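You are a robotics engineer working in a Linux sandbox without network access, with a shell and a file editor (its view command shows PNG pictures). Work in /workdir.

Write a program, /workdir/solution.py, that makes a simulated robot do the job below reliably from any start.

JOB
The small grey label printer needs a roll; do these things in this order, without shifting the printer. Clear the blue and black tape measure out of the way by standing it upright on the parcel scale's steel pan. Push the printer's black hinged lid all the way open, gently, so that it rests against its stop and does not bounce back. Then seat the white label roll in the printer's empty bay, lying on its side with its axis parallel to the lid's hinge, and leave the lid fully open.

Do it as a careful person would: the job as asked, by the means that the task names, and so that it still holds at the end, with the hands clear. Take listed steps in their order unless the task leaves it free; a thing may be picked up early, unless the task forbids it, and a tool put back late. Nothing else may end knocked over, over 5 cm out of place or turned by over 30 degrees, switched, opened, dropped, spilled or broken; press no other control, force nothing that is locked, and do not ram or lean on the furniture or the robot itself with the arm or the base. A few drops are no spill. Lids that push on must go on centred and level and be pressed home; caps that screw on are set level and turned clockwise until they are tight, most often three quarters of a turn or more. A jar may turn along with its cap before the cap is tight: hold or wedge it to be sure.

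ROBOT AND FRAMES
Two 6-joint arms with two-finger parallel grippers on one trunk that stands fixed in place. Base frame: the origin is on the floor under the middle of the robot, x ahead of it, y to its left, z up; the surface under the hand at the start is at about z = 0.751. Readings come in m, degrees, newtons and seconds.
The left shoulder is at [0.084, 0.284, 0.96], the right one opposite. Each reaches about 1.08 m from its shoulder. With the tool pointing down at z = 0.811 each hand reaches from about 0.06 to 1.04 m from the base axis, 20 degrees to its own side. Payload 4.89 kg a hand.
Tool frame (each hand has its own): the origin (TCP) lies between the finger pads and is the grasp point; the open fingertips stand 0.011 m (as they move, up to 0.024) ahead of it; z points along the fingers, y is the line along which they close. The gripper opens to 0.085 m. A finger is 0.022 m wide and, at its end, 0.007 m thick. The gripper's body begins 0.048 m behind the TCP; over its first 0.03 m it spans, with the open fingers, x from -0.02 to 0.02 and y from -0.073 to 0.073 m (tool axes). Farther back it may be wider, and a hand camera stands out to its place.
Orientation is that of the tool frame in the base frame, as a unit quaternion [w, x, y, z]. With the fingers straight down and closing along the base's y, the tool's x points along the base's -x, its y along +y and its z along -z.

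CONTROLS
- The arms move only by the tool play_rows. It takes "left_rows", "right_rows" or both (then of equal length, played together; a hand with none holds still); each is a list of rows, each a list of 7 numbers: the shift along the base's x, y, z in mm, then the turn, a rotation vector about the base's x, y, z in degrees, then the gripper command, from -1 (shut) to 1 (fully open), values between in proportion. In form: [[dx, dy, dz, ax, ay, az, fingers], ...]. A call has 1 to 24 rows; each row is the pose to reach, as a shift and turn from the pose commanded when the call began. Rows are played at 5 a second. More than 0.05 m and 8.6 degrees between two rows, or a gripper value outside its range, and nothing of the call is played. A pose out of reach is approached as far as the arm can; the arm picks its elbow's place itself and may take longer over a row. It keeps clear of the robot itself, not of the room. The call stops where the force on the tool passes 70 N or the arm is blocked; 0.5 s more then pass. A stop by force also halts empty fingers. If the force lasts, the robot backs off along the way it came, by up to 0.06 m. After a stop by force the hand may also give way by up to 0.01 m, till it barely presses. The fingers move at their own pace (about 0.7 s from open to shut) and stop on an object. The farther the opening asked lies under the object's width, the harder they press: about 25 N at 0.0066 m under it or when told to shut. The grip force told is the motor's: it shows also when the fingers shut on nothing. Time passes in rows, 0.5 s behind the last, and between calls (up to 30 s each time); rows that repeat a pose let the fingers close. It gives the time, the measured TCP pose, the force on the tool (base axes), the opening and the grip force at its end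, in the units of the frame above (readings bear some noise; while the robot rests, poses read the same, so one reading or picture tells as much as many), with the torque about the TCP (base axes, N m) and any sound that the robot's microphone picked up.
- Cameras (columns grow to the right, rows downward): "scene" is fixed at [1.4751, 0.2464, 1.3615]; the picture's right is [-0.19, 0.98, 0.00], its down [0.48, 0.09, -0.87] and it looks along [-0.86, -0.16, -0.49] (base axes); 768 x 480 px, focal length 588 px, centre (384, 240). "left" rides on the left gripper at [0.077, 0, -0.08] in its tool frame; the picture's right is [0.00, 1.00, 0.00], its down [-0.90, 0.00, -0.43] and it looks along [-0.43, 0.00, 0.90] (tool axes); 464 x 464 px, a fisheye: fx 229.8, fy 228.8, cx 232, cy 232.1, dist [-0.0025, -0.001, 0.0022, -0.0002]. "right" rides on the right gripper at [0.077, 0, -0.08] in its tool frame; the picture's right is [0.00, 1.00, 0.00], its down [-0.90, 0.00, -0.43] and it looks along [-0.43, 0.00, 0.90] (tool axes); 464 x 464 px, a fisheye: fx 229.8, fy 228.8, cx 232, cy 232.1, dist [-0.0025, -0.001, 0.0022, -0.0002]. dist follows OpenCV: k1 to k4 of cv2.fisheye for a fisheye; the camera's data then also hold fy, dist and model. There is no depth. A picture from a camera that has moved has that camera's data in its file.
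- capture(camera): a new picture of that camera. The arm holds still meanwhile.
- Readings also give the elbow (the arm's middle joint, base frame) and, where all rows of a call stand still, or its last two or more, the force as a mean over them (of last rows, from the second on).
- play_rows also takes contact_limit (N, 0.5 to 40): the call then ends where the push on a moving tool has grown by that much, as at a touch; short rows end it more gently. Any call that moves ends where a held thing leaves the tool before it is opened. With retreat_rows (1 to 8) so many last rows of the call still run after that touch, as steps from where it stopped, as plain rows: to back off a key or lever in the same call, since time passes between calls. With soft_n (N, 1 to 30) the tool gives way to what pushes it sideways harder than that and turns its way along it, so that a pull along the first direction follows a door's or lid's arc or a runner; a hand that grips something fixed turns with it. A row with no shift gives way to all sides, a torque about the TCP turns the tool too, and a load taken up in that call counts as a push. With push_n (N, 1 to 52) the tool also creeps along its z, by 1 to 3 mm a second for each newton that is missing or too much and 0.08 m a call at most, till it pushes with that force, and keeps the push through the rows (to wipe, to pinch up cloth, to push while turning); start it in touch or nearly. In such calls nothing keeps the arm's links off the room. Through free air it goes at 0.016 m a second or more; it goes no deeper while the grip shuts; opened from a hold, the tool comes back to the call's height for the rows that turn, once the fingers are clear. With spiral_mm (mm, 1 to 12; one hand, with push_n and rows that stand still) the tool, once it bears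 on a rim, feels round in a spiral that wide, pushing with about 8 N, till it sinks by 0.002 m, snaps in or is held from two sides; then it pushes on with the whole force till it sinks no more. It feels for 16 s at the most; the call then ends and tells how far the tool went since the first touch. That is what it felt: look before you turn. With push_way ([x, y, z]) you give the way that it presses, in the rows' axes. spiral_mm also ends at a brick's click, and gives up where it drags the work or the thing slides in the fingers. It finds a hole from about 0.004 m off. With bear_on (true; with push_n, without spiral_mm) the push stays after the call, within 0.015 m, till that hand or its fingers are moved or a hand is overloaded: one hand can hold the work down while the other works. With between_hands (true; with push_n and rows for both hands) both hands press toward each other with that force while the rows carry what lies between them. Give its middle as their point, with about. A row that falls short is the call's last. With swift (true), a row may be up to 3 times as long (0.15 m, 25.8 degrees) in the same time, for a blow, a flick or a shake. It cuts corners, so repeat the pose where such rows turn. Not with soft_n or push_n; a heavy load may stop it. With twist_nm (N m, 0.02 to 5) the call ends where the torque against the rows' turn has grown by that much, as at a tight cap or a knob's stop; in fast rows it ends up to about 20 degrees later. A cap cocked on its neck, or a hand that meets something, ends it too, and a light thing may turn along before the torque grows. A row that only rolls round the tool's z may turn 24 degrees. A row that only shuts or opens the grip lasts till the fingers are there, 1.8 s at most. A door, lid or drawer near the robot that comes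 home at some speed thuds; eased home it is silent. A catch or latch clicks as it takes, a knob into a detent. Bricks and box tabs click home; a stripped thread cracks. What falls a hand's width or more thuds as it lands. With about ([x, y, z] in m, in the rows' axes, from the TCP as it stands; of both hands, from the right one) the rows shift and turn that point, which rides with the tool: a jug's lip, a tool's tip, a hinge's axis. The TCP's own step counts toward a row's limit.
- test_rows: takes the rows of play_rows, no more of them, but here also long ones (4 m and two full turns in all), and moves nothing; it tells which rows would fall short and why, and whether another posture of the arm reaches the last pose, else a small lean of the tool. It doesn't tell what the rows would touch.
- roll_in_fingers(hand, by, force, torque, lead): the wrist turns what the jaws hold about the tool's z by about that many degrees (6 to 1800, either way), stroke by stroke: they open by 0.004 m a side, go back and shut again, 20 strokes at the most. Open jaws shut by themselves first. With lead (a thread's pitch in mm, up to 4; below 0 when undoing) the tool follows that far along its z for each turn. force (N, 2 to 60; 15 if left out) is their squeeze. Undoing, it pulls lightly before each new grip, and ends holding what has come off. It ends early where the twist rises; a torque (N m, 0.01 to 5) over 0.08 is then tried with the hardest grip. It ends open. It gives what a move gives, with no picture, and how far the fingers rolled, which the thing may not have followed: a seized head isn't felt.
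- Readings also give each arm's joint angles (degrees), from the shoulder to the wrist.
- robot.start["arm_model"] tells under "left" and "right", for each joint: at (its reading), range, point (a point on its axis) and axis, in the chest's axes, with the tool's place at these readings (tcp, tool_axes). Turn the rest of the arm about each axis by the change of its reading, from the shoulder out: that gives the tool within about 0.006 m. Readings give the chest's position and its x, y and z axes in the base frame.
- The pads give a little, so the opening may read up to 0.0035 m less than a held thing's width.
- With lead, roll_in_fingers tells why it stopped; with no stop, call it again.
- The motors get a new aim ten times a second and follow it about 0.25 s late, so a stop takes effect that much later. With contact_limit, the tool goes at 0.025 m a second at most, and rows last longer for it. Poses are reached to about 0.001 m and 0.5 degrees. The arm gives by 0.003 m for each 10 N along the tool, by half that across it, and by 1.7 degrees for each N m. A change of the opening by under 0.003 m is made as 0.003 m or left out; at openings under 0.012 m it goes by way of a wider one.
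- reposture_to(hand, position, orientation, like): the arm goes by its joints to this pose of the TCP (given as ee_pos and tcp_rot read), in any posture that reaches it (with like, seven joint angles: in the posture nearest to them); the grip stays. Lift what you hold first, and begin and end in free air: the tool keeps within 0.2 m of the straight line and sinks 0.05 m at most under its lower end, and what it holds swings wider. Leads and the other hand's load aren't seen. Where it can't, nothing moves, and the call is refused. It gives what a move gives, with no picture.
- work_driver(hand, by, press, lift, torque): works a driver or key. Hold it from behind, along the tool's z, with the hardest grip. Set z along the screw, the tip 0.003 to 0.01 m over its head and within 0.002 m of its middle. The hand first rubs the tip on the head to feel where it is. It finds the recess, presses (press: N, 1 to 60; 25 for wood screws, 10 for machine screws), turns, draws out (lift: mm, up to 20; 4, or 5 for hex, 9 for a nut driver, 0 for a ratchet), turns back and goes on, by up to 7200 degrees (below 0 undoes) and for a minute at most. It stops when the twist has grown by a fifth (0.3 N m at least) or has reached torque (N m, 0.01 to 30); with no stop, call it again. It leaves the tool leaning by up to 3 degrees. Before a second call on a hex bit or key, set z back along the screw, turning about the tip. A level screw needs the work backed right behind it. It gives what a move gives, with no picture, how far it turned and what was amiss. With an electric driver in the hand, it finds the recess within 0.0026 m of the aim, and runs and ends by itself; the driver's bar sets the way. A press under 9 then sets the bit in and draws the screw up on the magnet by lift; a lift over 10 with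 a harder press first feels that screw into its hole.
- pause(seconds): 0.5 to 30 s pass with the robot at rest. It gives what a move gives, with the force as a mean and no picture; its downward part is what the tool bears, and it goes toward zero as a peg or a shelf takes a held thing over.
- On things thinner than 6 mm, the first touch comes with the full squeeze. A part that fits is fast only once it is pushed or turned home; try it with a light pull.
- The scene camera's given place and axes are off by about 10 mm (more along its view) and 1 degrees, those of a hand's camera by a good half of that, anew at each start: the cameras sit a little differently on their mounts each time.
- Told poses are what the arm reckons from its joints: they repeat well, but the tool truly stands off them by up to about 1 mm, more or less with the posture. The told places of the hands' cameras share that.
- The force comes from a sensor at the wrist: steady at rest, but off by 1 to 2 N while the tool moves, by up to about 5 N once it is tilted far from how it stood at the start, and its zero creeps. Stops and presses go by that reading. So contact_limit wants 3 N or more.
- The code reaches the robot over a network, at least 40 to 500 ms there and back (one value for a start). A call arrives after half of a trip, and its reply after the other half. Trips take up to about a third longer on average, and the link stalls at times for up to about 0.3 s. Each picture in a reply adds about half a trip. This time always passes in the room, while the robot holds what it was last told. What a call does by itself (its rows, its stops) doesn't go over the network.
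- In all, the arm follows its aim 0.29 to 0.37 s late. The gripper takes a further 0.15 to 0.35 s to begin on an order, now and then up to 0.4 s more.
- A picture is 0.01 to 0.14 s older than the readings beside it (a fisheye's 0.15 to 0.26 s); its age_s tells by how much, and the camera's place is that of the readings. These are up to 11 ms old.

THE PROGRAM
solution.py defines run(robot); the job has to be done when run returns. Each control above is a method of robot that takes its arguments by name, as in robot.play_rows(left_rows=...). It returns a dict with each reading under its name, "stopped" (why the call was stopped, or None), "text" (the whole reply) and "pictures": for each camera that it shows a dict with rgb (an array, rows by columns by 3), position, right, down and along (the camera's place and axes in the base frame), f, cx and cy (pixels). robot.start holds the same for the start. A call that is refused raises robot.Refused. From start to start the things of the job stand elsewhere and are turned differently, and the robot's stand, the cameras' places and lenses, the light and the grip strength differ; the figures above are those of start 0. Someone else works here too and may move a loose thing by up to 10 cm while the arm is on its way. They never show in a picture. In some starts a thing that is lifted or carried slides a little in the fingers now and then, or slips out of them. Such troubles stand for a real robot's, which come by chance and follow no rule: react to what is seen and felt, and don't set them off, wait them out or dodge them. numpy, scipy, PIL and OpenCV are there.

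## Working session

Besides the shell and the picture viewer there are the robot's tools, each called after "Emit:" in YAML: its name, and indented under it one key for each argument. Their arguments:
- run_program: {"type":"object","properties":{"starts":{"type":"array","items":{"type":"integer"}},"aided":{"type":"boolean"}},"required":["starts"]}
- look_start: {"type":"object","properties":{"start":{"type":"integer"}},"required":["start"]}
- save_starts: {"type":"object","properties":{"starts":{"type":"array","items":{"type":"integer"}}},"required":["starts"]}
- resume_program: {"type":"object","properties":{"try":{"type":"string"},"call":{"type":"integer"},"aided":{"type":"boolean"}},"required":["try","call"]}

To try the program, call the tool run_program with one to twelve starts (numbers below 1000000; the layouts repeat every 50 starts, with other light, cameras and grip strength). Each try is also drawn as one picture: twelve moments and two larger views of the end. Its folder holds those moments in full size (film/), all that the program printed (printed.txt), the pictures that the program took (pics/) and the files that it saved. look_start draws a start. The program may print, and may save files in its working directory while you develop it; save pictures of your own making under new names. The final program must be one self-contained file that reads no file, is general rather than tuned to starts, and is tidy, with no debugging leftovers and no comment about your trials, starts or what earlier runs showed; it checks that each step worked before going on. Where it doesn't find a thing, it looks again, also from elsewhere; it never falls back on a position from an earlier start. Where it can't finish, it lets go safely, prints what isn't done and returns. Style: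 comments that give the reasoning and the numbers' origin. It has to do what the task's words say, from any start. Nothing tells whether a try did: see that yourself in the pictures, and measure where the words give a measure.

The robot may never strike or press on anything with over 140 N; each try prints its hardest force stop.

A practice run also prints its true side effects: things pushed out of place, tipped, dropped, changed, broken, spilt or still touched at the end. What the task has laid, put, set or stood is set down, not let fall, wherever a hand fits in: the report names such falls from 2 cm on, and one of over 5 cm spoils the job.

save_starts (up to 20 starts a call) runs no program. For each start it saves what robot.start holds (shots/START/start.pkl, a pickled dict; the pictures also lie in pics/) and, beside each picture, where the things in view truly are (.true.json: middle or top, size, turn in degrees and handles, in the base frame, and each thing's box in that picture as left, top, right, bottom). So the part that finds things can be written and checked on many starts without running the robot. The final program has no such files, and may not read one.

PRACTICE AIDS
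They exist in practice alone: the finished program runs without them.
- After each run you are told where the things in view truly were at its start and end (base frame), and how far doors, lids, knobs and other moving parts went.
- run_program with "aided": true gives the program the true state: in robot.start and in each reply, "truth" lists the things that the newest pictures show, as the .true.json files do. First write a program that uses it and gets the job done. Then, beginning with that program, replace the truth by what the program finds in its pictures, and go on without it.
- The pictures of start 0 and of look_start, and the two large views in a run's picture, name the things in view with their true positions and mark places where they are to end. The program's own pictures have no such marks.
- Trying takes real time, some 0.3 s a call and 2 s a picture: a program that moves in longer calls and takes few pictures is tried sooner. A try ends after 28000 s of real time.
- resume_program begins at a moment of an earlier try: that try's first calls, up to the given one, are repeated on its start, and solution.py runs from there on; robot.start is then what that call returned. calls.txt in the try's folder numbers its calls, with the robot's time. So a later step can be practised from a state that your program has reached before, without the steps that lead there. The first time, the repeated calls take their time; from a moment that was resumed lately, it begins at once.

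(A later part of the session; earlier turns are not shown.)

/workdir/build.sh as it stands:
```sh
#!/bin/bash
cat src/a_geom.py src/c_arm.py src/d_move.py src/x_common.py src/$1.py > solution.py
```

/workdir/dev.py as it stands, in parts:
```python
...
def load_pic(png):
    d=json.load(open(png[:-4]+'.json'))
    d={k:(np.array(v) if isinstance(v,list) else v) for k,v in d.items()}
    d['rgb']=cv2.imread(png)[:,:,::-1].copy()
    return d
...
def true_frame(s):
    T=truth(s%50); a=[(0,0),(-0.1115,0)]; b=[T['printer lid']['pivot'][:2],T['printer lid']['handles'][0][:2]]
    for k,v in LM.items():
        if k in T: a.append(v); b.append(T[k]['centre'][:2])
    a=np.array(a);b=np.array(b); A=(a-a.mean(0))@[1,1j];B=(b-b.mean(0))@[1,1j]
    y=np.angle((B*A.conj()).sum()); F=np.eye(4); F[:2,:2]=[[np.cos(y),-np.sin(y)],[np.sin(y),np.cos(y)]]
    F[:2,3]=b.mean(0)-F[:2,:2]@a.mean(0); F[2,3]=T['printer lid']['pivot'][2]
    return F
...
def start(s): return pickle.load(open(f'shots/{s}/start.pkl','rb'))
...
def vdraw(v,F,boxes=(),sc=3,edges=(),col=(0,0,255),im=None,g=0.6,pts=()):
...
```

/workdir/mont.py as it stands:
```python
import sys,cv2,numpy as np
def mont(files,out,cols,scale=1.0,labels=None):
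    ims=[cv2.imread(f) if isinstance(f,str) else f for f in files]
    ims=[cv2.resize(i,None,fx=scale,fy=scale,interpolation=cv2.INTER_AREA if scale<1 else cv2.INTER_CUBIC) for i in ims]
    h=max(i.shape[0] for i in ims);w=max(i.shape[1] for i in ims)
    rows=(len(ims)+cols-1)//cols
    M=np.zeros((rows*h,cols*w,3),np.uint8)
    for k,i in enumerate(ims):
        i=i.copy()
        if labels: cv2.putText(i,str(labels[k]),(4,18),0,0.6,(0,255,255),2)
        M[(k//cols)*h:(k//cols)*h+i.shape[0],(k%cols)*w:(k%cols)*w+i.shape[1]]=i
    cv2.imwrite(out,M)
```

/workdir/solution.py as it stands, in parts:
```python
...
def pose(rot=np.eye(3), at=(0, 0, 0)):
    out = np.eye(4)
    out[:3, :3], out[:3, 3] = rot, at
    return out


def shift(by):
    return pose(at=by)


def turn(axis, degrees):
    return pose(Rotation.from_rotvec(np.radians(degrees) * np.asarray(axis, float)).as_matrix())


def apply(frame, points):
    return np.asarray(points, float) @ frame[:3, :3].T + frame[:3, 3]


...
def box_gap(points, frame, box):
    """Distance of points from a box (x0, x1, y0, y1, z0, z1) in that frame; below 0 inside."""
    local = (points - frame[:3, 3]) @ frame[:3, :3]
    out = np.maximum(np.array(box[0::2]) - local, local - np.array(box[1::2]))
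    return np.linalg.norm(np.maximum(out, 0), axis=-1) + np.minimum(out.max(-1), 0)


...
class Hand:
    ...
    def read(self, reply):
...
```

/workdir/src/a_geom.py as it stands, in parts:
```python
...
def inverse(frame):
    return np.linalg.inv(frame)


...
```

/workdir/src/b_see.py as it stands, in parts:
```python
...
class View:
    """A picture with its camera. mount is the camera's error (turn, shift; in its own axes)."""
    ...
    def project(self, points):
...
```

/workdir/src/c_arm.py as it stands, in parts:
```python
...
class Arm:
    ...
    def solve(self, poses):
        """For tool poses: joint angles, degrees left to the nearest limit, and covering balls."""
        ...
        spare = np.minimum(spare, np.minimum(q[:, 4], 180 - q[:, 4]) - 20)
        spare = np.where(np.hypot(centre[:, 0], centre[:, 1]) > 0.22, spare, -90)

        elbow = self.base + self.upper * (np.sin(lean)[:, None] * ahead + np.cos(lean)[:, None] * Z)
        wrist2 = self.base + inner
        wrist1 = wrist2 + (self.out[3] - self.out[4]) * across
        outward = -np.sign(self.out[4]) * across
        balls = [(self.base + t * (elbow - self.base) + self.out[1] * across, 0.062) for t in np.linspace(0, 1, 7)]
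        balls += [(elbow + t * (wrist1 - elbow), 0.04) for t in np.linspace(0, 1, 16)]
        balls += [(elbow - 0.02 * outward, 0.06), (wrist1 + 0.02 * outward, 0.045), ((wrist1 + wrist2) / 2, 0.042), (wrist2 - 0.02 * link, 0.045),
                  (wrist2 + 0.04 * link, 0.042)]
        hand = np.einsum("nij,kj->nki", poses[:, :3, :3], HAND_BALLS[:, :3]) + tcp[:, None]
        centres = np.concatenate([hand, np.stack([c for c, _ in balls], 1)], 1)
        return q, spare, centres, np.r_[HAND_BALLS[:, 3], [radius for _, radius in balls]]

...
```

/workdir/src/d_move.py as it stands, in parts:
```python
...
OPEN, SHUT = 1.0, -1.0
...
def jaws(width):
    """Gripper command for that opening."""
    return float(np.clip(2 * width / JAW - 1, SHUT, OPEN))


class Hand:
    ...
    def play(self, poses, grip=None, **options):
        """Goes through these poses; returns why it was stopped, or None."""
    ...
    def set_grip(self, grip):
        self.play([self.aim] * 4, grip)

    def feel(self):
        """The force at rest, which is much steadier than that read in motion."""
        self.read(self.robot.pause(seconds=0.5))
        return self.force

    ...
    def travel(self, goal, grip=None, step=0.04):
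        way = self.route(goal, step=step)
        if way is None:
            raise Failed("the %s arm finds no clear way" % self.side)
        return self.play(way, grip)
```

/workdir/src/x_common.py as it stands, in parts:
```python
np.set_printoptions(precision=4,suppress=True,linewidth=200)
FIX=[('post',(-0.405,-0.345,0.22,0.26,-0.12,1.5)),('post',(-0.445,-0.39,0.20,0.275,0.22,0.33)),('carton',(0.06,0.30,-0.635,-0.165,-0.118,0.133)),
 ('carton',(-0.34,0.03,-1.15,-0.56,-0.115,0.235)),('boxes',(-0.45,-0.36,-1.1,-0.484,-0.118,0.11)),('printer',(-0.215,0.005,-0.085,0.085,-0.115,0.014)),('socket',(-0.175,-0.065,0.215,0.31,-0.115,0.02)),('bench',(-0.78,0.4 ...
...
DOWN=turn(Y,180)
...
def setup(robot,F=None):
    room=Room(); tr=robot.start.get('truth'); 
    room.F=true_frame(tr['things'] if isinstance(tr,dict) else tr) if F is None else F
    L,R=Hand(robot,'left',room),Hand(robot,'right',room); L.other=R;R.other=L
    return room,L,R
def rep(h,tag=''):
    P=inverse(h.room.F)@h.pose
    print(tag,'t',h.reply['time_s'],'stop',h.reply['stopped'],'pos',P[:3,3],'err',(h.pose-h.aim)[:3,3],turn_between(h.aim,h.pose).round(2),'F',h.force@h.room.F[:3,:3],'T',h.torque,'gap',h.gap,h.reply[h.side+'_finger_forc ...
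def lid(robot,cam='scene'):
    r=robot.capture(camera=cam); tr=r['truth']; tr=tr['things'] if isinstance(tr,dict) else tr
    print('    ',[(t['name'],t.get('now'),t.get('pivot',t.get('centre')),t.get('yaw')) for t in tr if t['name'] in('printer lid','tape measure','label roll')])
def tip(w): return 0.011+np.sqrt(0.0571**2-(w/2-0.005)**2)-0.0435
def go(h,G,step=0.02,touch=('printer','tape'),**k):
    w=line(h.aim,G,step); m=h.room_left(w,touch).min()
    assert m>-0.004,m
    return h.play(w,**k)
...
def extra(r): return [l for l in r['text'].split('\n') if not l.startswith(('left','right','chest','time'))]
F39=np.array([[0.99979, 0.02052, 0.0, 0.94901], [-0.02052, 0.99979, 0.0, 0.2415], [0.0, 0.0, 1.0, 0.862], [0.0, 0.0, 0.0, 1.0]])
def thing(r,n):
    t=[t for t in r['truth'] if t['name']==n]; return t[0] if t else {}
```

View /workdir/v/a.png

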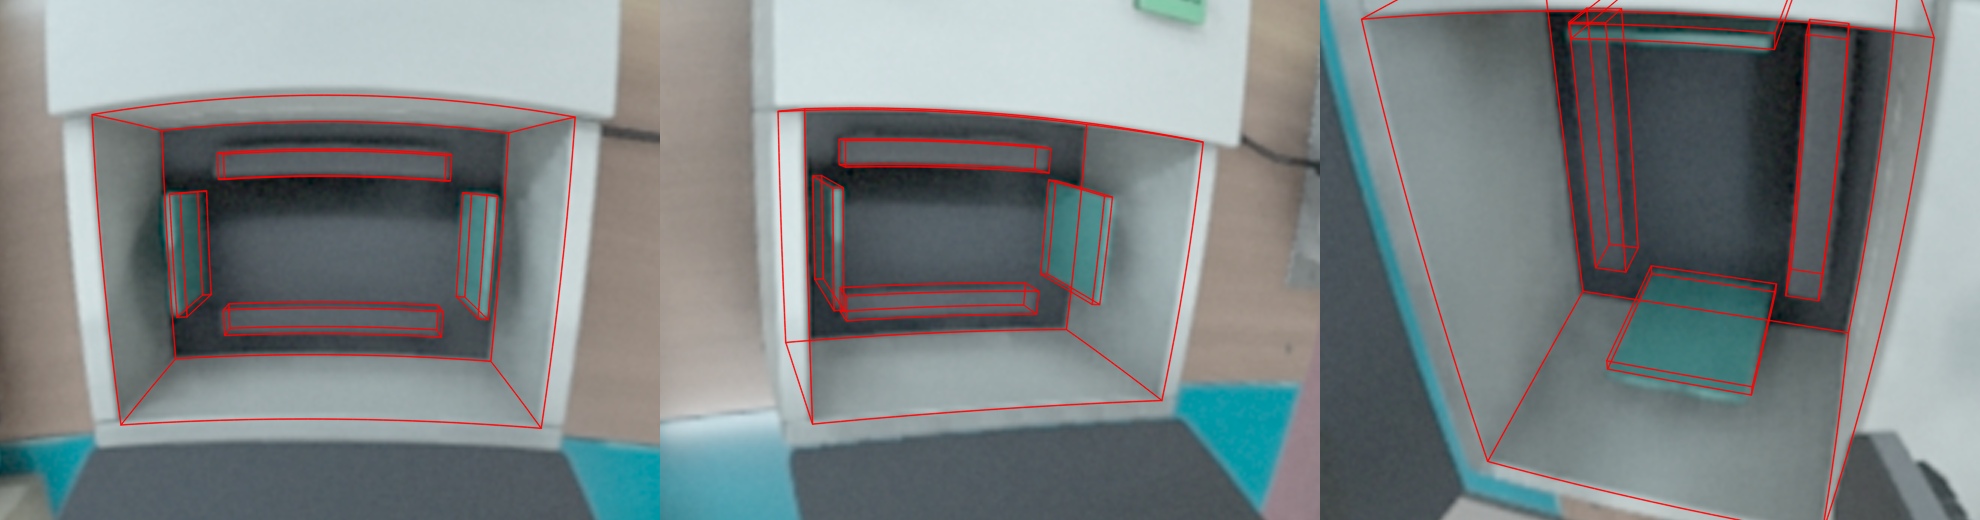

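View /workdir/v/b.png

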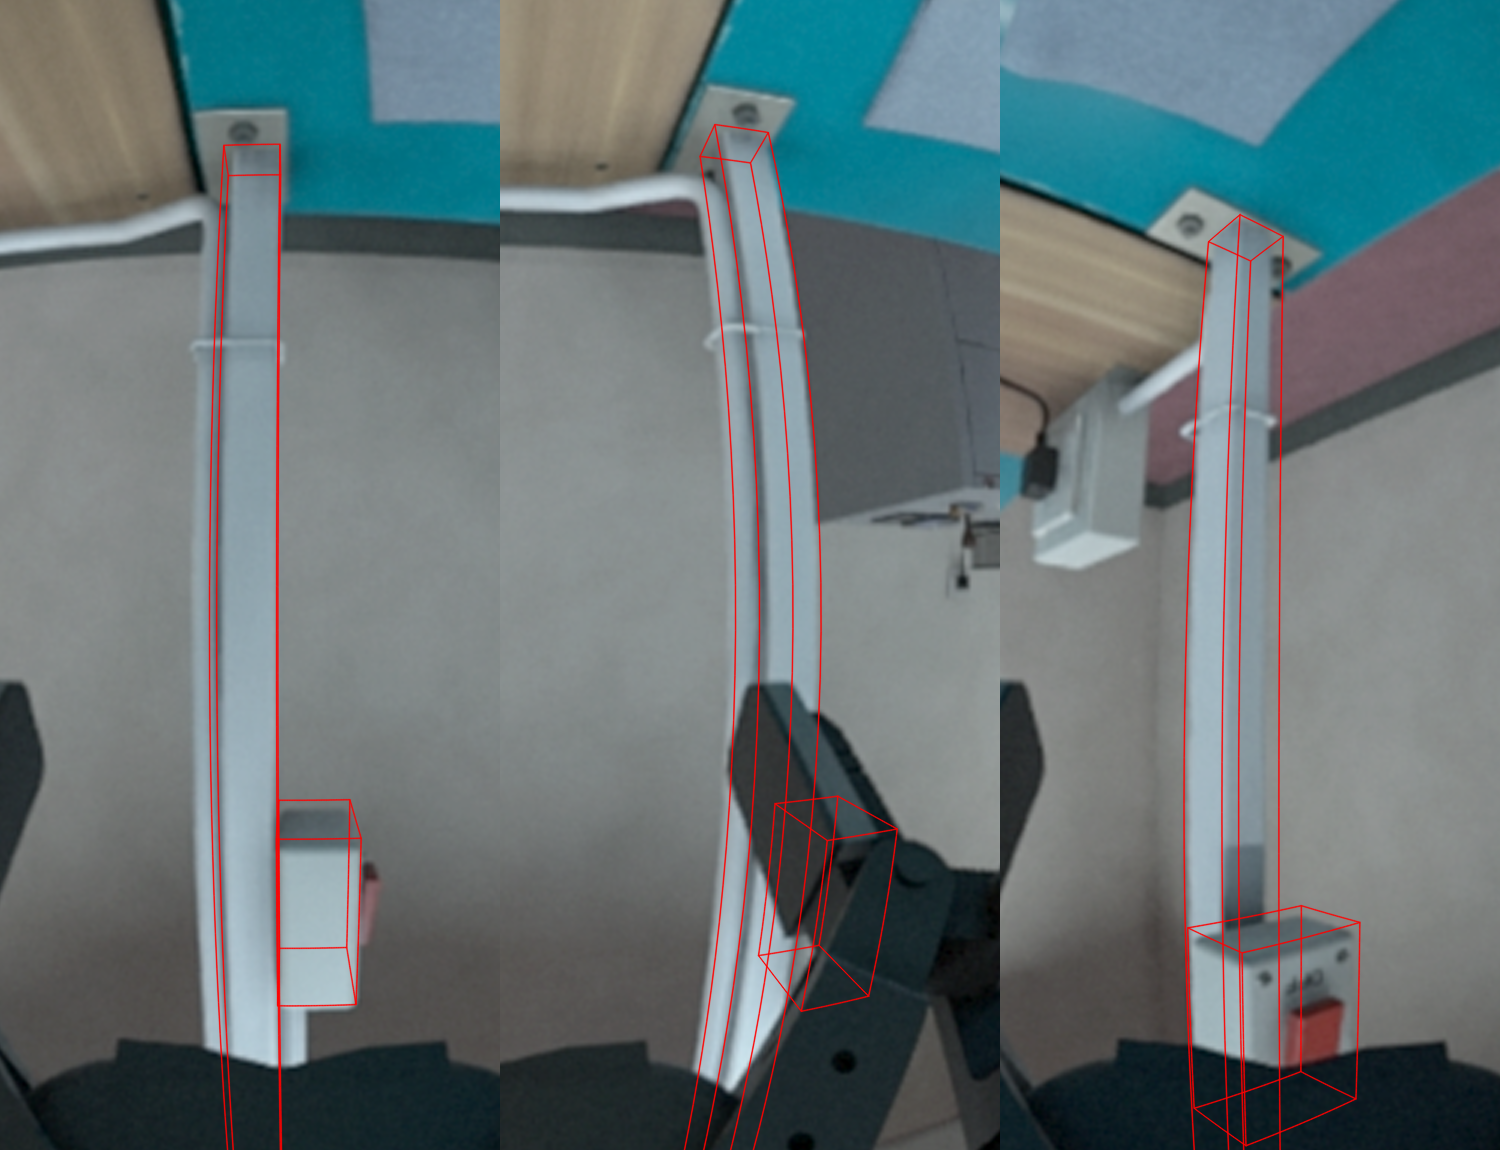

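```bash
cd /workdir && sed -i "s/('post',(-0.405,-0.345,0.22,0.26,-0.12,1.5)),('post',(-0.445,-0.39,0.20,0.275,0.22,0.33))/('post',(-0.395,-0.36,0.224,0.252,-0.12,1.5)),('post',(-0.433,-0.395,0.209,0.267,0.232,0.32))/" src/x_common.py && sed -i 's/(elbow + t \* (wrist1 - elbow), 0.04) for t in np.linspace(0, 1, 16)/(elbow + t * (wrist1 - elbow), 0.039) for t in np.linspace(0, 1, 21)/' src/c_arm.py && ./build.sh x2 && cat > t3.py <<'EOF'
exec(open('solution.py').read())
import dev,time
class Rb: pass
for s in range(40):
    r=Rb(); r.start=dev.start(s); room,L,R=setup(r,dev.true_frame(s)); F=room.F
    if s in(13,19): continue
    R.pose=pose(DOWN[:3,:3],(0.42,-0.45,1.22))
    def m(P):
        q,sp,c,rad=L.arm.solve(P); 
        g=[min((box_gap(ci,F,b)-rad).min() for n,b in FIX[:2]) for ci in c]
        return ' '.join('%3.0f/%2.0f'%(1000*a,b) for a,b in zip(g,sp))
    def P(a,b,y=0): return F@shift(apply(turn(Y,a),(-0.114,0,0.007)))@turn(Z,y)@turn(Y,b)@DOWN@shift((-0.0,0,-tip(0.06)))
    print('%2d'%s,'pry',m([P(0,b) for b in(-5,-15,-25,-35)]),'| yaw',m([P(0,-25,y) for y in(10,)]),'| 35',m([P(35,b,y) for b,y in((-20,0),(-35,0),(-35,10))]),'| 70',m([P(70,b,y) for b,y in((-15,0),(-25,0),(-35,0),(-25,10))]))
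EOF
python3 t3.py
```

```text
 0 pry   8/64   8/68  12/67  15/66 | yaw  24/62 | 35  16/68  13/66  30/59 | 70  20/46  19/60  13/66  28/58
 1 pry  22/70  21/69  22/68  25/66 | yaw  34/63 | 35  27/68  23/67  40/60 | 70  33/54  33/66  25/67  44/63
 2 pry   6/67   6/68   9/67  13/65 | yaw  21/62 | 35  14/67  11/65  27/58 | 70  18/50  18/63  11/66  28/61
 3 pry   9/63  10/68  14/67  17/66 | yaw  26/62 | 35  17/68  15/66  32/59 | 70  20/45  19/59  14/66  29/57
 4 pry -31/43 -23/57 -18/64 -11/61 | yaw  -6/59 | 35 -23/52 -15/62   1/55 | 70 -36/11 -30/37 -25/51 -19/34
 5 pry  -3/38   1/54   6/63  11/64 | yaw  18/62 | 35   1/48   7/65  25/58 | 70  -7/-2  -2/32   1/47   8/28
 6 pry  15/65  14/69  17/67  21/66 | yaw  29/63 | 35  21/68  18/66  35/60 | 70  27/48  25/61  19/67  35/59
 7 pry   1/69  -2/67  -3/65   2/63 | yaw   9/61 | 35  10/67   0/64  17/57 | 70   5/57  10/66   6/64  20/61
 8 pry   7/69   4/68   3/66   7/64 | yaw  14/61 | 35  15/67   6/64  22/58 | 70  11/58  16/66  11/65  26/62
 9 pry  23/68  22/69  24/68  26/67 | yaw  36/63 | 35  28/69  25/67  42/61 | 70  35/52  32/65  26/68  43/63
10 pry  -5/49  -0/62   5/66   9/65 | yaw  17/61 | 35   2/57   6/65  23/58 | 70  -8/24  -1/44   1/56   8/41
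11 pry   1/68   0/68   3/66   8/64 | yaw  15/61 | 35  10/67   5/65  21/58 | 70  12/51  15/64   7/65  23/62
12 pry  21/57  23/68  25/68  28/68 | yaw  38/64 | 35  26/65  27/68  44/61 | 70  23/37  26/53  24/64  37/51
14 pry  -2/69  -5/67  -5/65   0/63 | yaw   7/61 | 35   8/66  -2/63  15/57 | 70   3/56   8/66   4/64  18/61
15 pry   4/69   2/68   4/66   9/64 | yaw  15/61 | 35  12/67   6/65  22/58 | 70  13/53  17/66   9/65  27/62
16 pry   2/64   3/68   6/66  11/65 | yaw  19/62 | 35  11/67   9/65  24/58 | 70  14/46  14/59   7/65  23/57
17 pry  10/69   8/68   8/67  12/63 | yaw  19/62 | 35  18/67  10/65  26/58 | 70  17/60  21/67  15/66  32/62
18 pry  -8/52  -3/65   2/66   7/64 | yaw  14/61 | 35   2/60   4/64  20/58 | 70  -8/30   1/47  -1/59   8/45
20 pry  -3/65  -3/68   1/66   6/64 | yaw  12/61 | 35   7/67   2/64  19/57 | 70   8/48  10/61   3/65  19/59
21 pry  27/70  26/69  28/69  29/63 | yaw  39/64 | 35  31/69  28/68  45/61 | 70  39/58  37/69  29/68  48/64
22 pry  25/70  24/69  26/68  28/66 | yaw  37/63 | 35  29/69  26/68  44/61 | 70  37/55  35/67  27/68  45/64
23 pry   3/58   5/68  10/67  14/65 | yaw  22/62 | 35  12/65  11/65  28/59 | 70   8/38  12/53   8/64  21/51
24 pry  -4/67  -5/67  -3/65   2/63 | yaw   8/61 | 35   6/67  -1/64  16/57 | 70   4/51  10/63   2/64  20/61
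25 pry   3/55   6/67  10/67  15/65 | yaw  22/62 | 35  11/63  12/66  29/59 | 70   3/34  10/50   8/61  19/48
26 pry  23/64  24/69  26/68  28/68 | yaw  39/64 | 35  28/69  27/68  44/61 | 70  34/46  31/60  26/68  43/58
27 pry  -8/66  -8/67  -5/65   1/63 | yaw   6/61 | 35   3/66  -3/63  14/57 | 70   2/49   7/62  -1/64  15/59
28 pry   7/69   5/68   7/66  11/65 | yaw  18/62 | 35  14/67   9/65  24/58 | 70  16/57  19/67  11/65  30/62
29 pry  10/37  14/53  17/63  21/64 | yaw  30/62 | 35  14/47  19/64  36/60 | 70   7/-2  10/30  13/46  23/27
30 pry  -0/54   4/67   8/67  13/65 | yaw  20/62 | 35   8/62  10/65  27/58 | 70  -0/33   7/50   5/61  16/47
31 pry  -4/67  -6/67  -4/65   1/63 | yaw   7/61 | 35   6/66  -2/64  15/57 | 70   3/51   9/64   2/64  19/61
32 pry  16/55  19/67  22/68  25/67 | yaw  35/63 | 35  21/63  23/67  40/60 | 70  16/33  20/50  19/62  31/48
33 pry  17/63  18/69  21/68  24/67 | yaw  33/63 | 35  23/68  22/67  39/60 | 70  25/45  25/59  20/67  35/57
34 pry -15/47  -9/60  -4/65   2/63 | yaw   8/61 | 35  -8/56  -1/64  15/57 | 70 -19/20 -13/42  -9/54  -3/39
35 pry  13/35  16/51  20/62  23/64 | yaw  33/61 | 35  16/46  21/63  39/60 | 70  10/-2  13/28  16/45  26/25
36 pry  13/66  13/68  16/67  19/66 | yaw  28/63 | 35  20/68  17/66  33/59 | 70  26/49  23/62  17/67  34/60
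37 pry  -4/57  -0/68   4/66   9/64 | yaw  17/61 | 35   7/64   7/65  23/58 | 70   1/37   7/52   3/63  15/50
38 pry  12/63  13/68  17/67  20/66 | yaw  29/63 | 35  19/68  18/66  35/60 | 70  22/45  22/59  17/67  32/57
39 pry  31/65  31/69  32/69  31/69 | yaw  45/64 | 35  34/69  33/69  50/62 | 70  42/48  38/61  32/69  49/60
```

```bash
cd /workdir && cat > src/x3.py <<'EOF'
def run(robot):
    room,L,R=setup(robot,F39); F=room.F; h=L
    h.grip=jaws(0.07)
    go(h,shift((-0.01,0,0.04))@h.aim); h.set_grip(SHUT)
    T=tip(0.0); print('tip',T)
    def touch(G,d,tag,c):
        h.travel(shift((0,0,0.04))@shift(-0.005*d)@G); go(h,shift(-0.005*d)@G,0.01); f0=h.feel()
        s=go(h,shift(0.005*d)@G,0.0005,contact_limit=3); f=h.feel()-f0
        print(tag,s,'corner',1000*apply(inverse(F)@h.pose,c),'F',f@F[:3,:3],h.gap)
        go(h,shift(-0.005*d)@G,0.005); go(h,shift((0,0,0.04))@h.aim)
    base=turn(Z,90)@DOWN   # tool x = -v, tool y = -u
    for sx,sy in((0,0),(30,0),(-10,0),(55,0),(0,-30),(0,15)):
        Rr=turn(X,sx)@turn(Y,sy)@base
        c=np.array([0.011*np.sign(sx),-0.007*np.sign(sy),T])
        try: touch(F@shift((-0.14,-0.02 if sx>=0 else -0.06,0.0055))@Rr@shift(-c),-Z,(sx,sy),c)
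        except Exception as e: print(sx,sy,e)
    Rr=turn(X,30)@base; c=np.array([0.011,0,T])
    touch(F@shift((-0.09,-0.05,0.0055))@Rr@shift(-c),-Z,'lid',c)
    touch(F@shift((-0.1115,0,0.014))@Rr@shift(-c),-Z,'ribtop',c)
    c=np.array([0.011,-0.007,T]); touch(F@shift((-0.115,0,0.008))@Rr@shift(-c),F[:3,0],'ribfront',c)
    c=np.array([0.011,0.007,T]); touch(F@shift((-0.108,0,0.008))@Rr@shift(-c),-F[:3,0],'ribrear',c)
    Rr=turn(X,45)@base; c=np.array([-0.011,0,T])
    for z in (0.001,-0.005,-0.012): touch(F@shift((-0.10,-0.085,z))@Rr@shift(-c),F[:3,1],'side',c)
    G=F@shift((-0.1115,0,0.007))@turn(X,8)@base@shift((-0.011,0,-T))
    go(h,shift((0,0,0.04))@G,grip=jaws(0.02)); go(h,G,0.01); f0=h.feel(); h.set_grip(SHUT); h.feel(); rep(h); print(f0)
EOF
./build.sh x3
```

```text
(no output)
```

Emit:
resume_program:
  try: "004_start39"
  call: 26
  aided: true

```text
start 39: the program crashed; ended at 191 s after 73 calls; force stops 0; side effects: printer lid was not taken as far as it goes; picture: runs/008_start39/film.png
truly, at the start (base frame, m): tape measure middle [0.889, 0.243, 0.901], turned -91.0 degrees; scale platter top [0.844, -0.112, 0.805], turned -90.0 degrees; printer lid middle [0.887, 0.243, 0.862], turned to -0.0 degrees (shut 0.0, open 100.0); label roll middle [0.486, -0.029, 0.784], turned -2.0 degrees; bench lamp switch middle [0.519, 0.488, 1.137], turned to 8.0 degrees (shut -8.0, open 8.0); cleaning rag middle [0.392, 0.374, 0.745], its own corners [[0.253, 0.423, 0.745], [0.255, 0.42, 0.746], [0.512, 0.45, 0.746], [0.513, 0.452, 0.745]], 52% lying open; daylight lamp box middle [0.532, -0.29, 0.857], turned -91.0 degrees; print button middle [0.775, 0.29, 0.871], slid to -0.0 (shut 0.0, open 0.003); short carton flap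 middle [0.782, -0.351, 1.041], turned to 120.0 degrees (shut 0.0, open 120.0)
truly, at the end (base frame, m): tape measure middle [0.824, -0.036, 0.838], turned 159.0 degrees; printer lid middle [0.887, 0.243, 0.862], turned to -0.0 degrees (shut 0.0, open 100.0); label roll middle [0.486, -0.029, 0.784], turned -2.0 degrees; printer switch middle [0.773, 0.2, 0.871], turned to -8.0 degrees (shut -8.0, open 8.0); label printer middle [0.805, 0.244, 0.807], turned -91.0 degrees; print button middle [0.775, 0.29, 0.871], slid to -0.0 (shut 0.0, open 0.003); parcel scale middle [0.814, -0.112, 0.776], turned -90.0 degrees; label printer cord middle [0.849, 0.392, 0.755]; long carton flap middle [0.628, -0.612, 1.046], turned to 120.0 degrees (shut 0.0, open 120.0); label printer plug middle [0.834, 0.481, 0.817], turned -1.0 degrees; long carton flap middle [1.061, -0.161, 0.992], turned to -0.2 degrees (shut 0.0, open 120.0); daylight lamp box middle [0.527, -0.425, 0.857], turned -86.0 degrees; daylight lamp box middle [0.527, -0.56, 0.857], turned -95.0 degrees; packed carton middle [1.121, -0.162, 0.868], turned -91.0 degrees; daylight lamp box middle [0.532, -0.29, 0.857], turned -91.0 degrees; short carton flap middle [0.782, -0.351, 1.041], turned to 120.0 degrees (shut 0.0, open 120.0)
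truly, parts that move: printer lid turns from 0 (shut) to 100 (open) degrees: -0 at the start, -0 to -0 on the way, -0 at the end; bench lamp switch turns from -8 (shut) to 8 (open) degrees: 8 at the start, 8 to 8 on the way, 8 at the end; print button slides from 0 (shut) to 3 (open) mm: -0 at the start, -0 to -0 on the way, -0 at the end; short carton flap turns from 0 (shut) to 120 (open) degrees: 120 at the start, 120 to 120 on the way, 120 at the end; printer switch turns from -8 (shut) to 8 (open) degrees: -8 at the start, -8 to -8 on the way, -8 at the end; long carton flap turns from 0 (shut) to 120 (open) degrees: 120 at the start, 120 to 120 on the way, 120 at the end; long carton flap turns from 0 (shut) to 120 (open) degrees: 120 at the start, 120 to 120 on the way, 120 at the end; long carton flap turns from 0 (shut) to 120 (open) degrees: -0.2 at the start, -0.2 to -0.2 on the way, -0.2 at the end
97  0.4   ] 0.0
(55, 0) stopped in row 15 (left hand): the force on the tool changed by as much as was asked; the commanded pose now lies on the row's line, as far along as the tool got corner [-140.042   -20.5012    5.3967] F [ 0.404  -0.1918  0.5   ] 0.0
(0, -30) stopped in row 19 (left hand): the force on the tool changed by as much as was asked; the commanded pose now lies on the row's line, as far along as the tool got corner [-139.6692  -19.5077    4.0218] F [-0.0185  0.8998  0.7   ] 0.0
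(0, 15) stopped in row 18 (left hand): the force on the tool changed by as much as was asked; the commanded pose now lies on the row's line, as far along as the tool got corner [-140.252   -20.2256    4.7388] F [-0.4896 -0.5102  0.1   ] 0.0
lid stopped in row 15 (left hand): the force on the tool changed by as much as was asked; the commanded pose now lies on the row's line, as far along as the tool got corner [-89.5905 -50.4846   5.4859] F [-0.3897 -0.5081  0.2   ] 0.0
ribtop stopped in row 4 (left hand): the force on the tool changed by as much as was asked; the commanded pose now lies on the row's line, as far along as the tool got corner [-111.9093    0.448    19.4942] F [ 0.2102 -0.4958 -1.1   ] 0.0
ribfront stopped in row 4 (left hand): the force on the tool changed by as much as was asked; the commanded pose now lies on the row's line, as far along as the tool got corner [-119.2456    0.106    12.0438] F [ 1.914  -0.6609 -8.    ] 0.0
ribrear stopped in row 5 (left hand): the force on the tool changed by as much as was asked; the commanded pose now lies on the row's line, as far along as the tool got corner [-102.7101    0.0528    7.8002] F [-1.8037  0.163  -0.8   ] 0.0
Traceback (most recent call last):
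  File "solution.py", line 329, in run
    for z in (0.001,-0.005,-0.012): touch(F@shift((-0.10,-0.085,z))@Rr@shift(-c),F[:3,1],'side',c)
                                    ~~~~~^^^^^^^^^^^^^^^^^^^^^^^^^^^^^^^^^^^^^^^^^^^^^^^^^^^^^^^^^
  File "solution.py", line 313, in touch
    h.travel(shift((0,0,0.04))@shift(-0.005*d)@G); go(h,shift(-0.005*d)@G,0.01); f0=h.feel()
                                                   ~~^^^^^^^^^^^^^^^^^^^^^^^^^^
  File "solution.py", line 298, in go
    assert m>-0.004,m
           ^^^^^^^^
AssertionError: -0.012
```

```bash
cd /workdir && sed 's/stopped in row.*tool got//' runs/008_start39/printed.txt | head -8; cat > t10.py <<'EOF'
exec(open('src/a_geom.py').read()+open('src/b_see.py').read()+open('src/b_printer.py').read())
import dev,glob,pickle
m,F=pickle.load(open('v/cal39b.pkl','rb')); F=F@shift((-0.003,0,0))
V=[View(dev.load_pic(f),f,m) for f in sorted(glob.glob('runs/004_start39/pics/*_left.png'))]
B=[(-0.1215,0,-0.0847,0.0847,-0.0055,0.0055),(-0.1185,-0.1045,-0.03,0.03,0.0055,0.0215)]
ims=[]
for k in (5,6,7,8):
    print(V[k].name)
    im=dev.vdraw(V[k],F,B,4,g=0.5); c=(V[k].project(apply(F,(-0.11,-0.02,0.0)))*4).astype(int)
    y0=max(c[1]-300,0); ims.append(im[y0:y0+600,c[0]-450:c[0]+450])
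dev.mont(ims,'v/a.png',2)
EOF
python3 t10.py
```

```text
tip 0.024380664553079898
(0, 0)  corner [-140.407   -19.3131    5.52  ] F [-0.504   0.1897  0.9   ] 0.0
(30, 0)  corner [-140.1599  -20.0377    5.3744] F [-0.1959 -0.2041  0.4   ] 0.0
(-10, 0)  corner [-139.8671  -59.7645    5.3102] F [-0.504   0.1897  0.4   ] 0.0
(55, 0)  corner [-140.042   -20.5012    5.3967] F [ 0.404  -0.1918  0.5   ] 0.0
(0, -30)  corner [-139.6692  -19.5077    4.0218] F [-0.0185  0.8998  0.7   ] 0.0
(0, 15)  corner [-140.252   -20.2256    4.7388] F [-0.4896 -0.5102  0.1   ] 0.0
lid  corner [-89.5905 -50.4846   5.4859] F [-0.3897 -0.5081  0.2   ] 0.0
runs/004_start39/pics/029_left.png
runs/004_start39/pics/032_left.png
runs/004_start39/pics/035_left.png
runs/004_start39/pics/039_left.png
```

View /workdir/v/a.png

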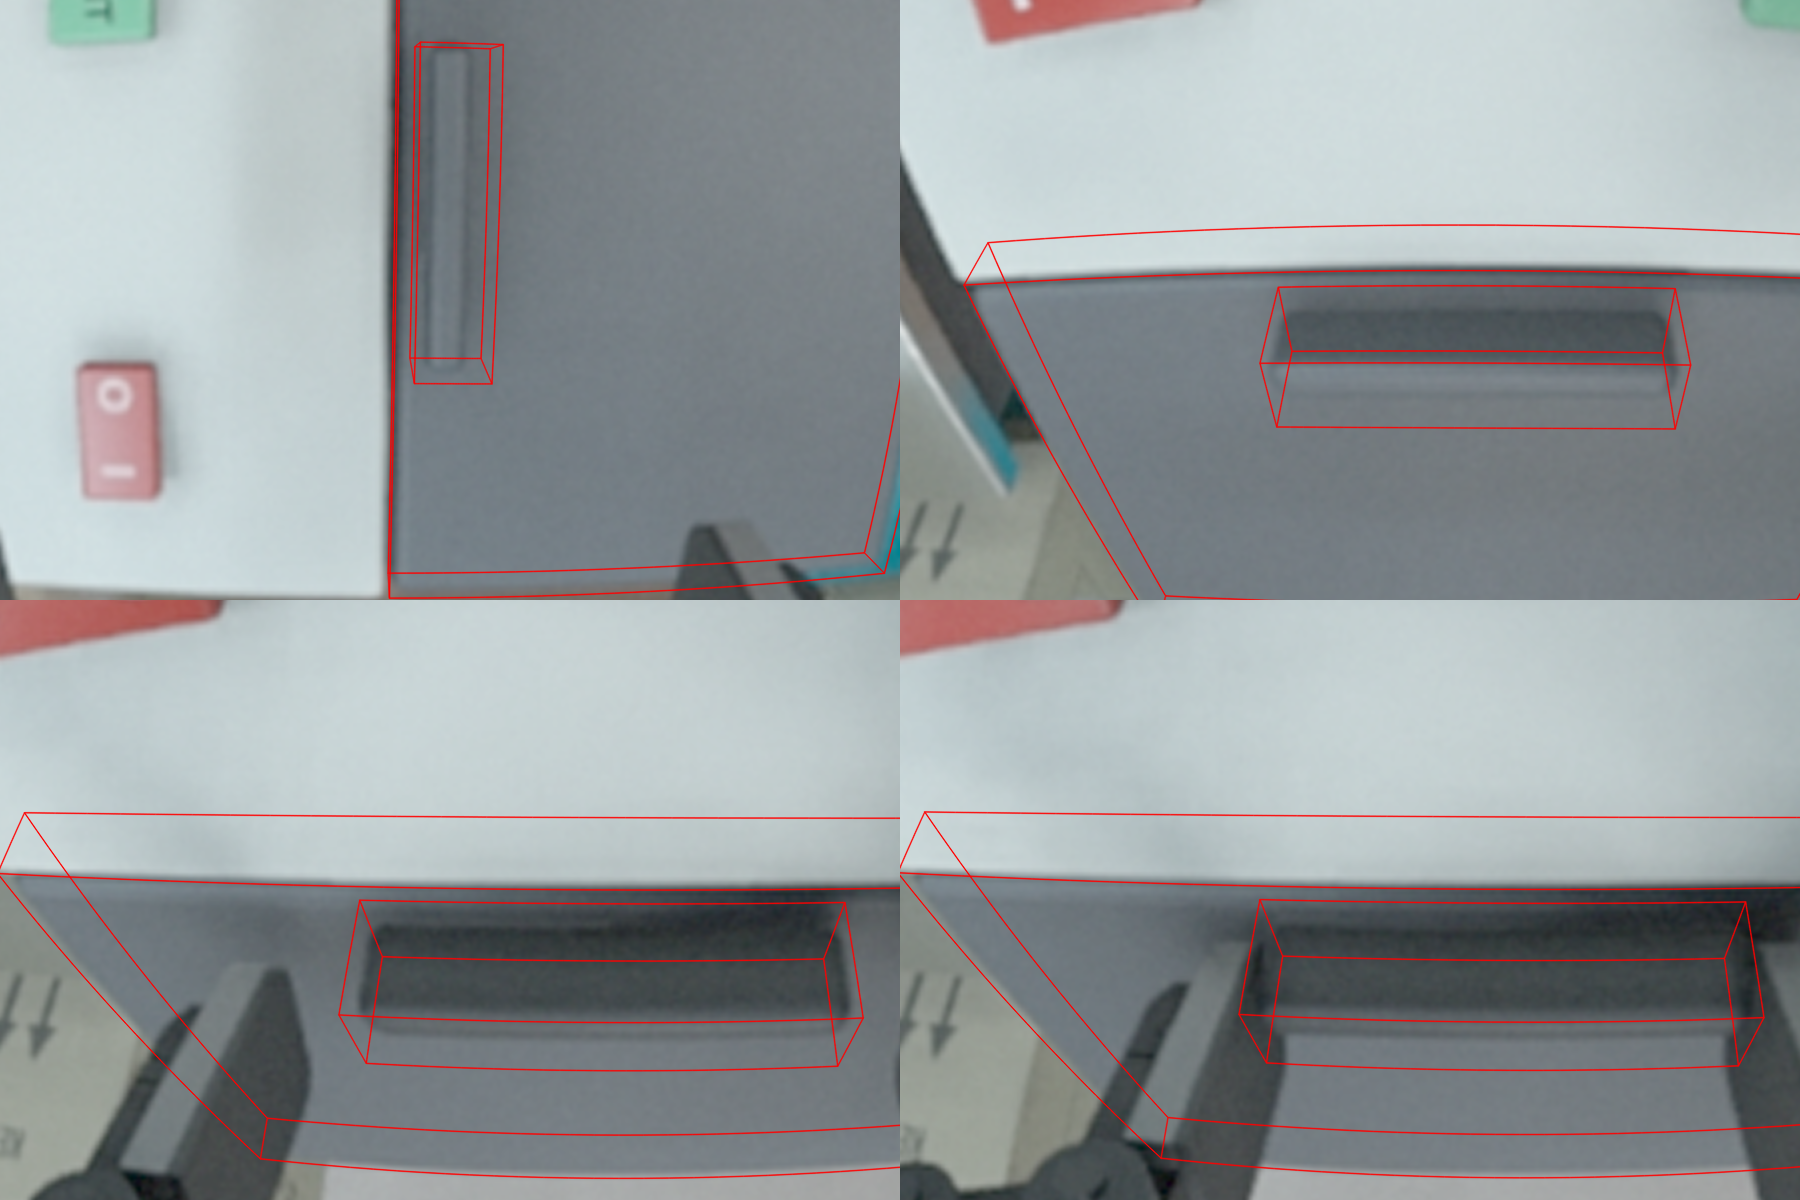

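```bash
cd /workdir && tail -2 runs/007_start39/calls.txt; cat > src/x4.py <<'EOF'
def run(robot):
    room,L,R=setup(robot,F39@shift((0.003,0,0))); F=room.F; h=L
    w=0.076; T=tip(w)
    Rr=DOWN
    G=lambda v,d: F@shift((-0.165,v,0.0055-d))@Rr@shift((0,0,-T))
    h.travel(G(-0.16,-0.05),grip=jaws(w)); v=-0.085-0.05
    for d in (0.002,0.006,0.01,0.015,0.022,0.03,0.036,0.04,0.044,0.048,0.053,0.059):
        v-=0.008
        go(h,G(v,d),0.01); s=go(h,G(v+0.02,d),0.0007,contact_limit=3); h.feel()
        p=apply(inverse(F)@h.pose,(0,0,T)); print('d %.1f y %.1f'%(1000*(0.0055-p[2]),1000*(-0.085-p[1])),h.gap,bool(s)); v=p[1]
        go(h,G(v-0.008,d),0.005)
    go(h,G(-0.17,-0.08))
    t=thing(robot.capture(camera='scene'),'label roll'); print(t)
    for up in (0.010,0.017,0.022):
        C=shift(t['centre'])@turn(Z,t['yaw'])
        w=2*np.sqrt(0.04**2-up**2)
        G=C@shift((0,0,up))@DOWN@shift((0,0,-tip(w)))
        h.travel(shift((0,0,0.07))@G,grip=OPEN); lid(robot,'left'); go(h,G,0.01); f0=h.feel(); h.set_grip(SHUT); rep(h,up)
        go(h,shift((0,0,0.015))@G,0.005)
        for k in range(3):
            h.read(robot.pause(seconds=10)); print(h.gap,h.force-f0,thing(robot.capture(camera='left'),'label roll').get('centre'))
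        go(h,G,0.002,contact_limit=3); h.set_grip(OPEN); go(h,shift((0,0,0.07))@G); t=thing(robot.capture(camera='left'),'label roll')
EOF
./build.sh x4
```

```text
85 148.1 s play_rows
86 148.3 s capture
```

Emit:
resume_program:
  try: "007_start39"
  call: 86
  aided: true

```text
start 39: the program ran to its end; ended at 389 s after 100 calls; force stops 0; side effects: none; picture: runs/009_start39/film.png
truly, at the start (base frame, m): tape measure middle [0.889, 0.243, 0.901], turned -91.0 degrees; scale platter top [0.844, -0.112, 0.805], turned -90.0 degrees; printer lid middle [0.887, 0.243, 0.862], turned to -0.0 degrees (shut 0.0, open 100.0); label roll middle [0.486, -0.029, 0.784], turned -2.0 degrees; bench lamp switch middle [0.519, 0.488, 1.137], turned to 8.0 degrees (shut -8.0, open 8.0); cleaning rag middle [0.392, 0.374, 0.745], its own corners [[0.253, 0.423, 0.745], [0.255, 0.42, 0.746], [0.512, 0.45, 0.746], [0.513, 0.452, 0.745]], 52% lying open; daylight lamp box middle [0.532, -0.29, 0.857], turned -91.0 degrees; print button middle [0.775, 0.29, 0.871], slid to -0.0 (shut 0.0, open 0.003); short carton flap middle [0.782, -0.351, 1.041], turned to 120.0 degrees (shut 0.0, open 120.0)
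truly, at the end (base frame, m): tape measure middle [0.824, -0.036, 0.838], turned 159.0 degrees; printer lid middle [0.963, 0.241, 0.923], turned to 100.0 degrees (shut 0.0, open 100.0); label roll middle [0.488, -0.02, 0.784], turned -2.0 degrees; tare button middle [0.68, -0.174, 0.792], slid to -0.0 (shut 0.0, open 0.003); daylight lamp box middle [0.532, -0.29, 0.857], turned -91.0 degrees; long carton flap middle [0.628, -0.612, 1.046], turned to 120.0 degrees (shut 0.0, open 120.0); printer switch middle [0.776, 0.2, 0.871], turned to -8.0 degrees (shut -8.0, open 8.0); parcel scale middle [0.814, -0.112, 0.776], turned -90.0 degrees; daylight lamp box middle [0.527, -0.425, 0.857], turned -86.0 degrees; daylight lamp box middle [0.527, -0.56, 0.857], turned -95.0 degrees; short carton flap middle [0.782, -0.351, 1.041], turned to 120.0 degrees (shut 0.0, open 120.0); print button middle [0.778, 0.29, 0.871], slid to -0.0 (shut 0.0, open 0.003); label printer middle [0.808, 0.244, 0.807], turned -91.0 degrees; cleaning rag middle [0.392, 0.374, 0.745], its own corners [[0.253, 0.423, 0.745], [0.255, 0.42, 0.746], [0.512, 0.45, 0.746], [0.513, 0.452, 0.745]], 52% lying open; daylight lamp box middle [0.523, -0.69, 0.857], turned -88.0 degrees
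truly, parts that move: printer lid turns from 0 (shut) to 100 (open) degrees: -0 at the start, -0 to 100 on the way, 100 at the end; bench lamp switch turns from -8 (shut) to 8 (open) degrees: 8 at the start, 8 to 8 on the way, 8 at the end; print button slides from 0 (shut) to 3 (open) mm: -0 at the start, -0 to -0 on the way, -0 at the end; short carton flap turns from 0 (shut) to 120 (open) degrees: 120 at the start, 120 to 120 on the way, 120 at the end; printer switch turns from -8 (shut) to 8 (open) degrees: -8 at the start, -8 to -8 on the way, -8 at the end; long carton flap turns from 0 (shut) to 120 (open) degrees: 120 at the start, 120 to 120 on the way, 120 at the end; long carton flap turns from 0 (shut) to 120 (open) degrees: -0.2 at the start, -0.2 to -0.2 on the way, -0.2 at the end; long carton flap turns from 0 (shut) to 120 (open) degrees: 120 at the start, 120 to 120 on the way, 120 at the end
d 1.4 y 38.7 0.0772 False
d 5.3 y 45.5 0.0763 True
d 10.7 y 51.9 0.076 True
d 14.6 y 51.8 0.076 True
d 22.6 y 51.9 0.076 True
d 29.3 y 52.2 0.076 True
d 36.2 y 52.9 0.076 True
d 39.6 y 56.8 0.0763 True
d 44.3 y 64.0 0.0763 True
d 47.8 y 69.7 0.076 True
d 53.2 y 70.1 0.076 True
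d 58.8 y 70.4 0.076 True
{'name': 'label roll', 'centre': [0.486, -0.029, 0.784], 'size': [0.1, 0.08, 0.08], 'yaw': -2.0, 'tilt': 0, 'foot_top_z': [0.744, 0.824]}
     [('tape measure', None, [0.824, -0.036, 0.838], 159.0), ('printer lid', 100.0, [0.952, 0.241, 0.862], None), ('label roll', None, [0.486, -0.029, 0.784], -2.0)]
0.01 t 248.2 stop None pos [-0.4602 -0.2795 -0.0542] err [0.0002 0.0004 0.0002] [ 0.    0.11 -0.18] F [-0.604   0.1876  0.1   ] T [-0.03 -0.09  0.03] gap 0.0763 24.6
0.0612 [-1.6 -0.5  8. ] [0.486, -0.029, 0.784]
0.0608 [-1.5 -1.   8. ] [0.487, -0.029, 0.784]
0.0608 [-1.3 -1.1  8.3] [0.487, -0.029, 0.784]
     [('tape measure', None, [0.824, -0.036, 0.838], 159.0), ('printer lid', 100.0, [0.952, 0.241, 0.862], None), ('label roll', None, [0.488, -0.027, 0.784], -2.0)]
0.017 t 297.3 stop None pos [-0.4592 -0.2781 -0.0464] err [-0.0008 -0.0002 -0.0007] [0.46 0.34 0.05] F [-2.5974 -0.1533  6.1   ] T [ 0.07 -0.12  0.04] gap 0.0713 23.6
0.0491 [ 0.2  0.4 15.1] [0.488, -0.027, 0.783]
0.0488 [ 0.   0.2 15.2] [0.488, -0.027, 0.783]
0.0488 [ 0.1 -0.3 15.4] [0.488, -0.027, 0.783]
     [('tape measure', None, [0.824, -0.036, 0.838], 159.0), ('printer lid', 100.0, [0.952, 0.241, 0.862], None), ('label roll', None, [0.488, -0.019, 0.784], -2.0)]
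0.022 t 347.4 stop None pos [-0.4595 -0.269  -0.0408] err [-0.0009  0.0009 -0.0018] [ 0.35  0.11 -0.06] F [-1.5202  0.969   4.7   ] T [ 0.02 -0.05 -0.03] gap 0.0664 23.6
0.0 [-1.7  1.3 29.8] [0.488, -0.021, 0.784]
0.0 [-1.9  1.2 30.1] [0.488, -0.021, 0.784]
0.0 [-1.7  1.4 29.8] [0.488, -0.021, 0.784]
```

```bash
cd /workdir && cat > src/x5.py <<'EOF'
def run(robot):
    room,L,R=setup(robot,F39@shift((0.003,0,0))); F=room.F; h=L
    room.extra=[('lid',(-0.006,0.04,-0.085,0.085,0,0.125))]
    C=shift([0.486, -0.029, 0.784])@turn(Z,-2)
    e=0.005; s=12
    hold=turn(Y,-s)@DOWN@shift((0,0,e-tip(0.08)))   # in roll frame (x = axis)
    G=C@hold
    h.travel(shift((0,0,0.07))@G,grip=OPEN); go(h,G,0.01); f0=h.feel(); h.set_grip(SHUT); rep(h)
    go(h,shift((0,0,0.05))@G,0.01); h.feel(); rep(h); lid(robot,'left')
    B=lambda z: F@shift((-0.0585,0,z))@turn(Y,-13)@turn(Z,90)@hold
    h.load=np.array([[0,0,0.008,0.06]])
    h.travel(shift((-0.015,0,0))@B(0.1)); lid(robot,'left'); h.load=np.zeros((0,4))
    go(h,B(0.02),0.01,touch=('printer','lid')); f0=h.feel()
    for z in np.arange(0.0,-0.016,-0.002):
        h.play([B(z)]*3); print(z.round(3),(h.force-f0)@F[:3,:3],h.gap)
        if np.linalg.norm(h.force-f0)>2.5: h.play([B(z+0.002)]*3); break
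    lid(robot,'left'); h.set_grip(jaws(0.082)); rep(h); print(extra(h.reply)); lid(robot,'left')
    go(h,B(0.1),0.005,touch=('printer','lid'),contact_limit=4); rep(h); lid(robot,'left')
EOF
./build.sh x5
```

```text
(no output)
```

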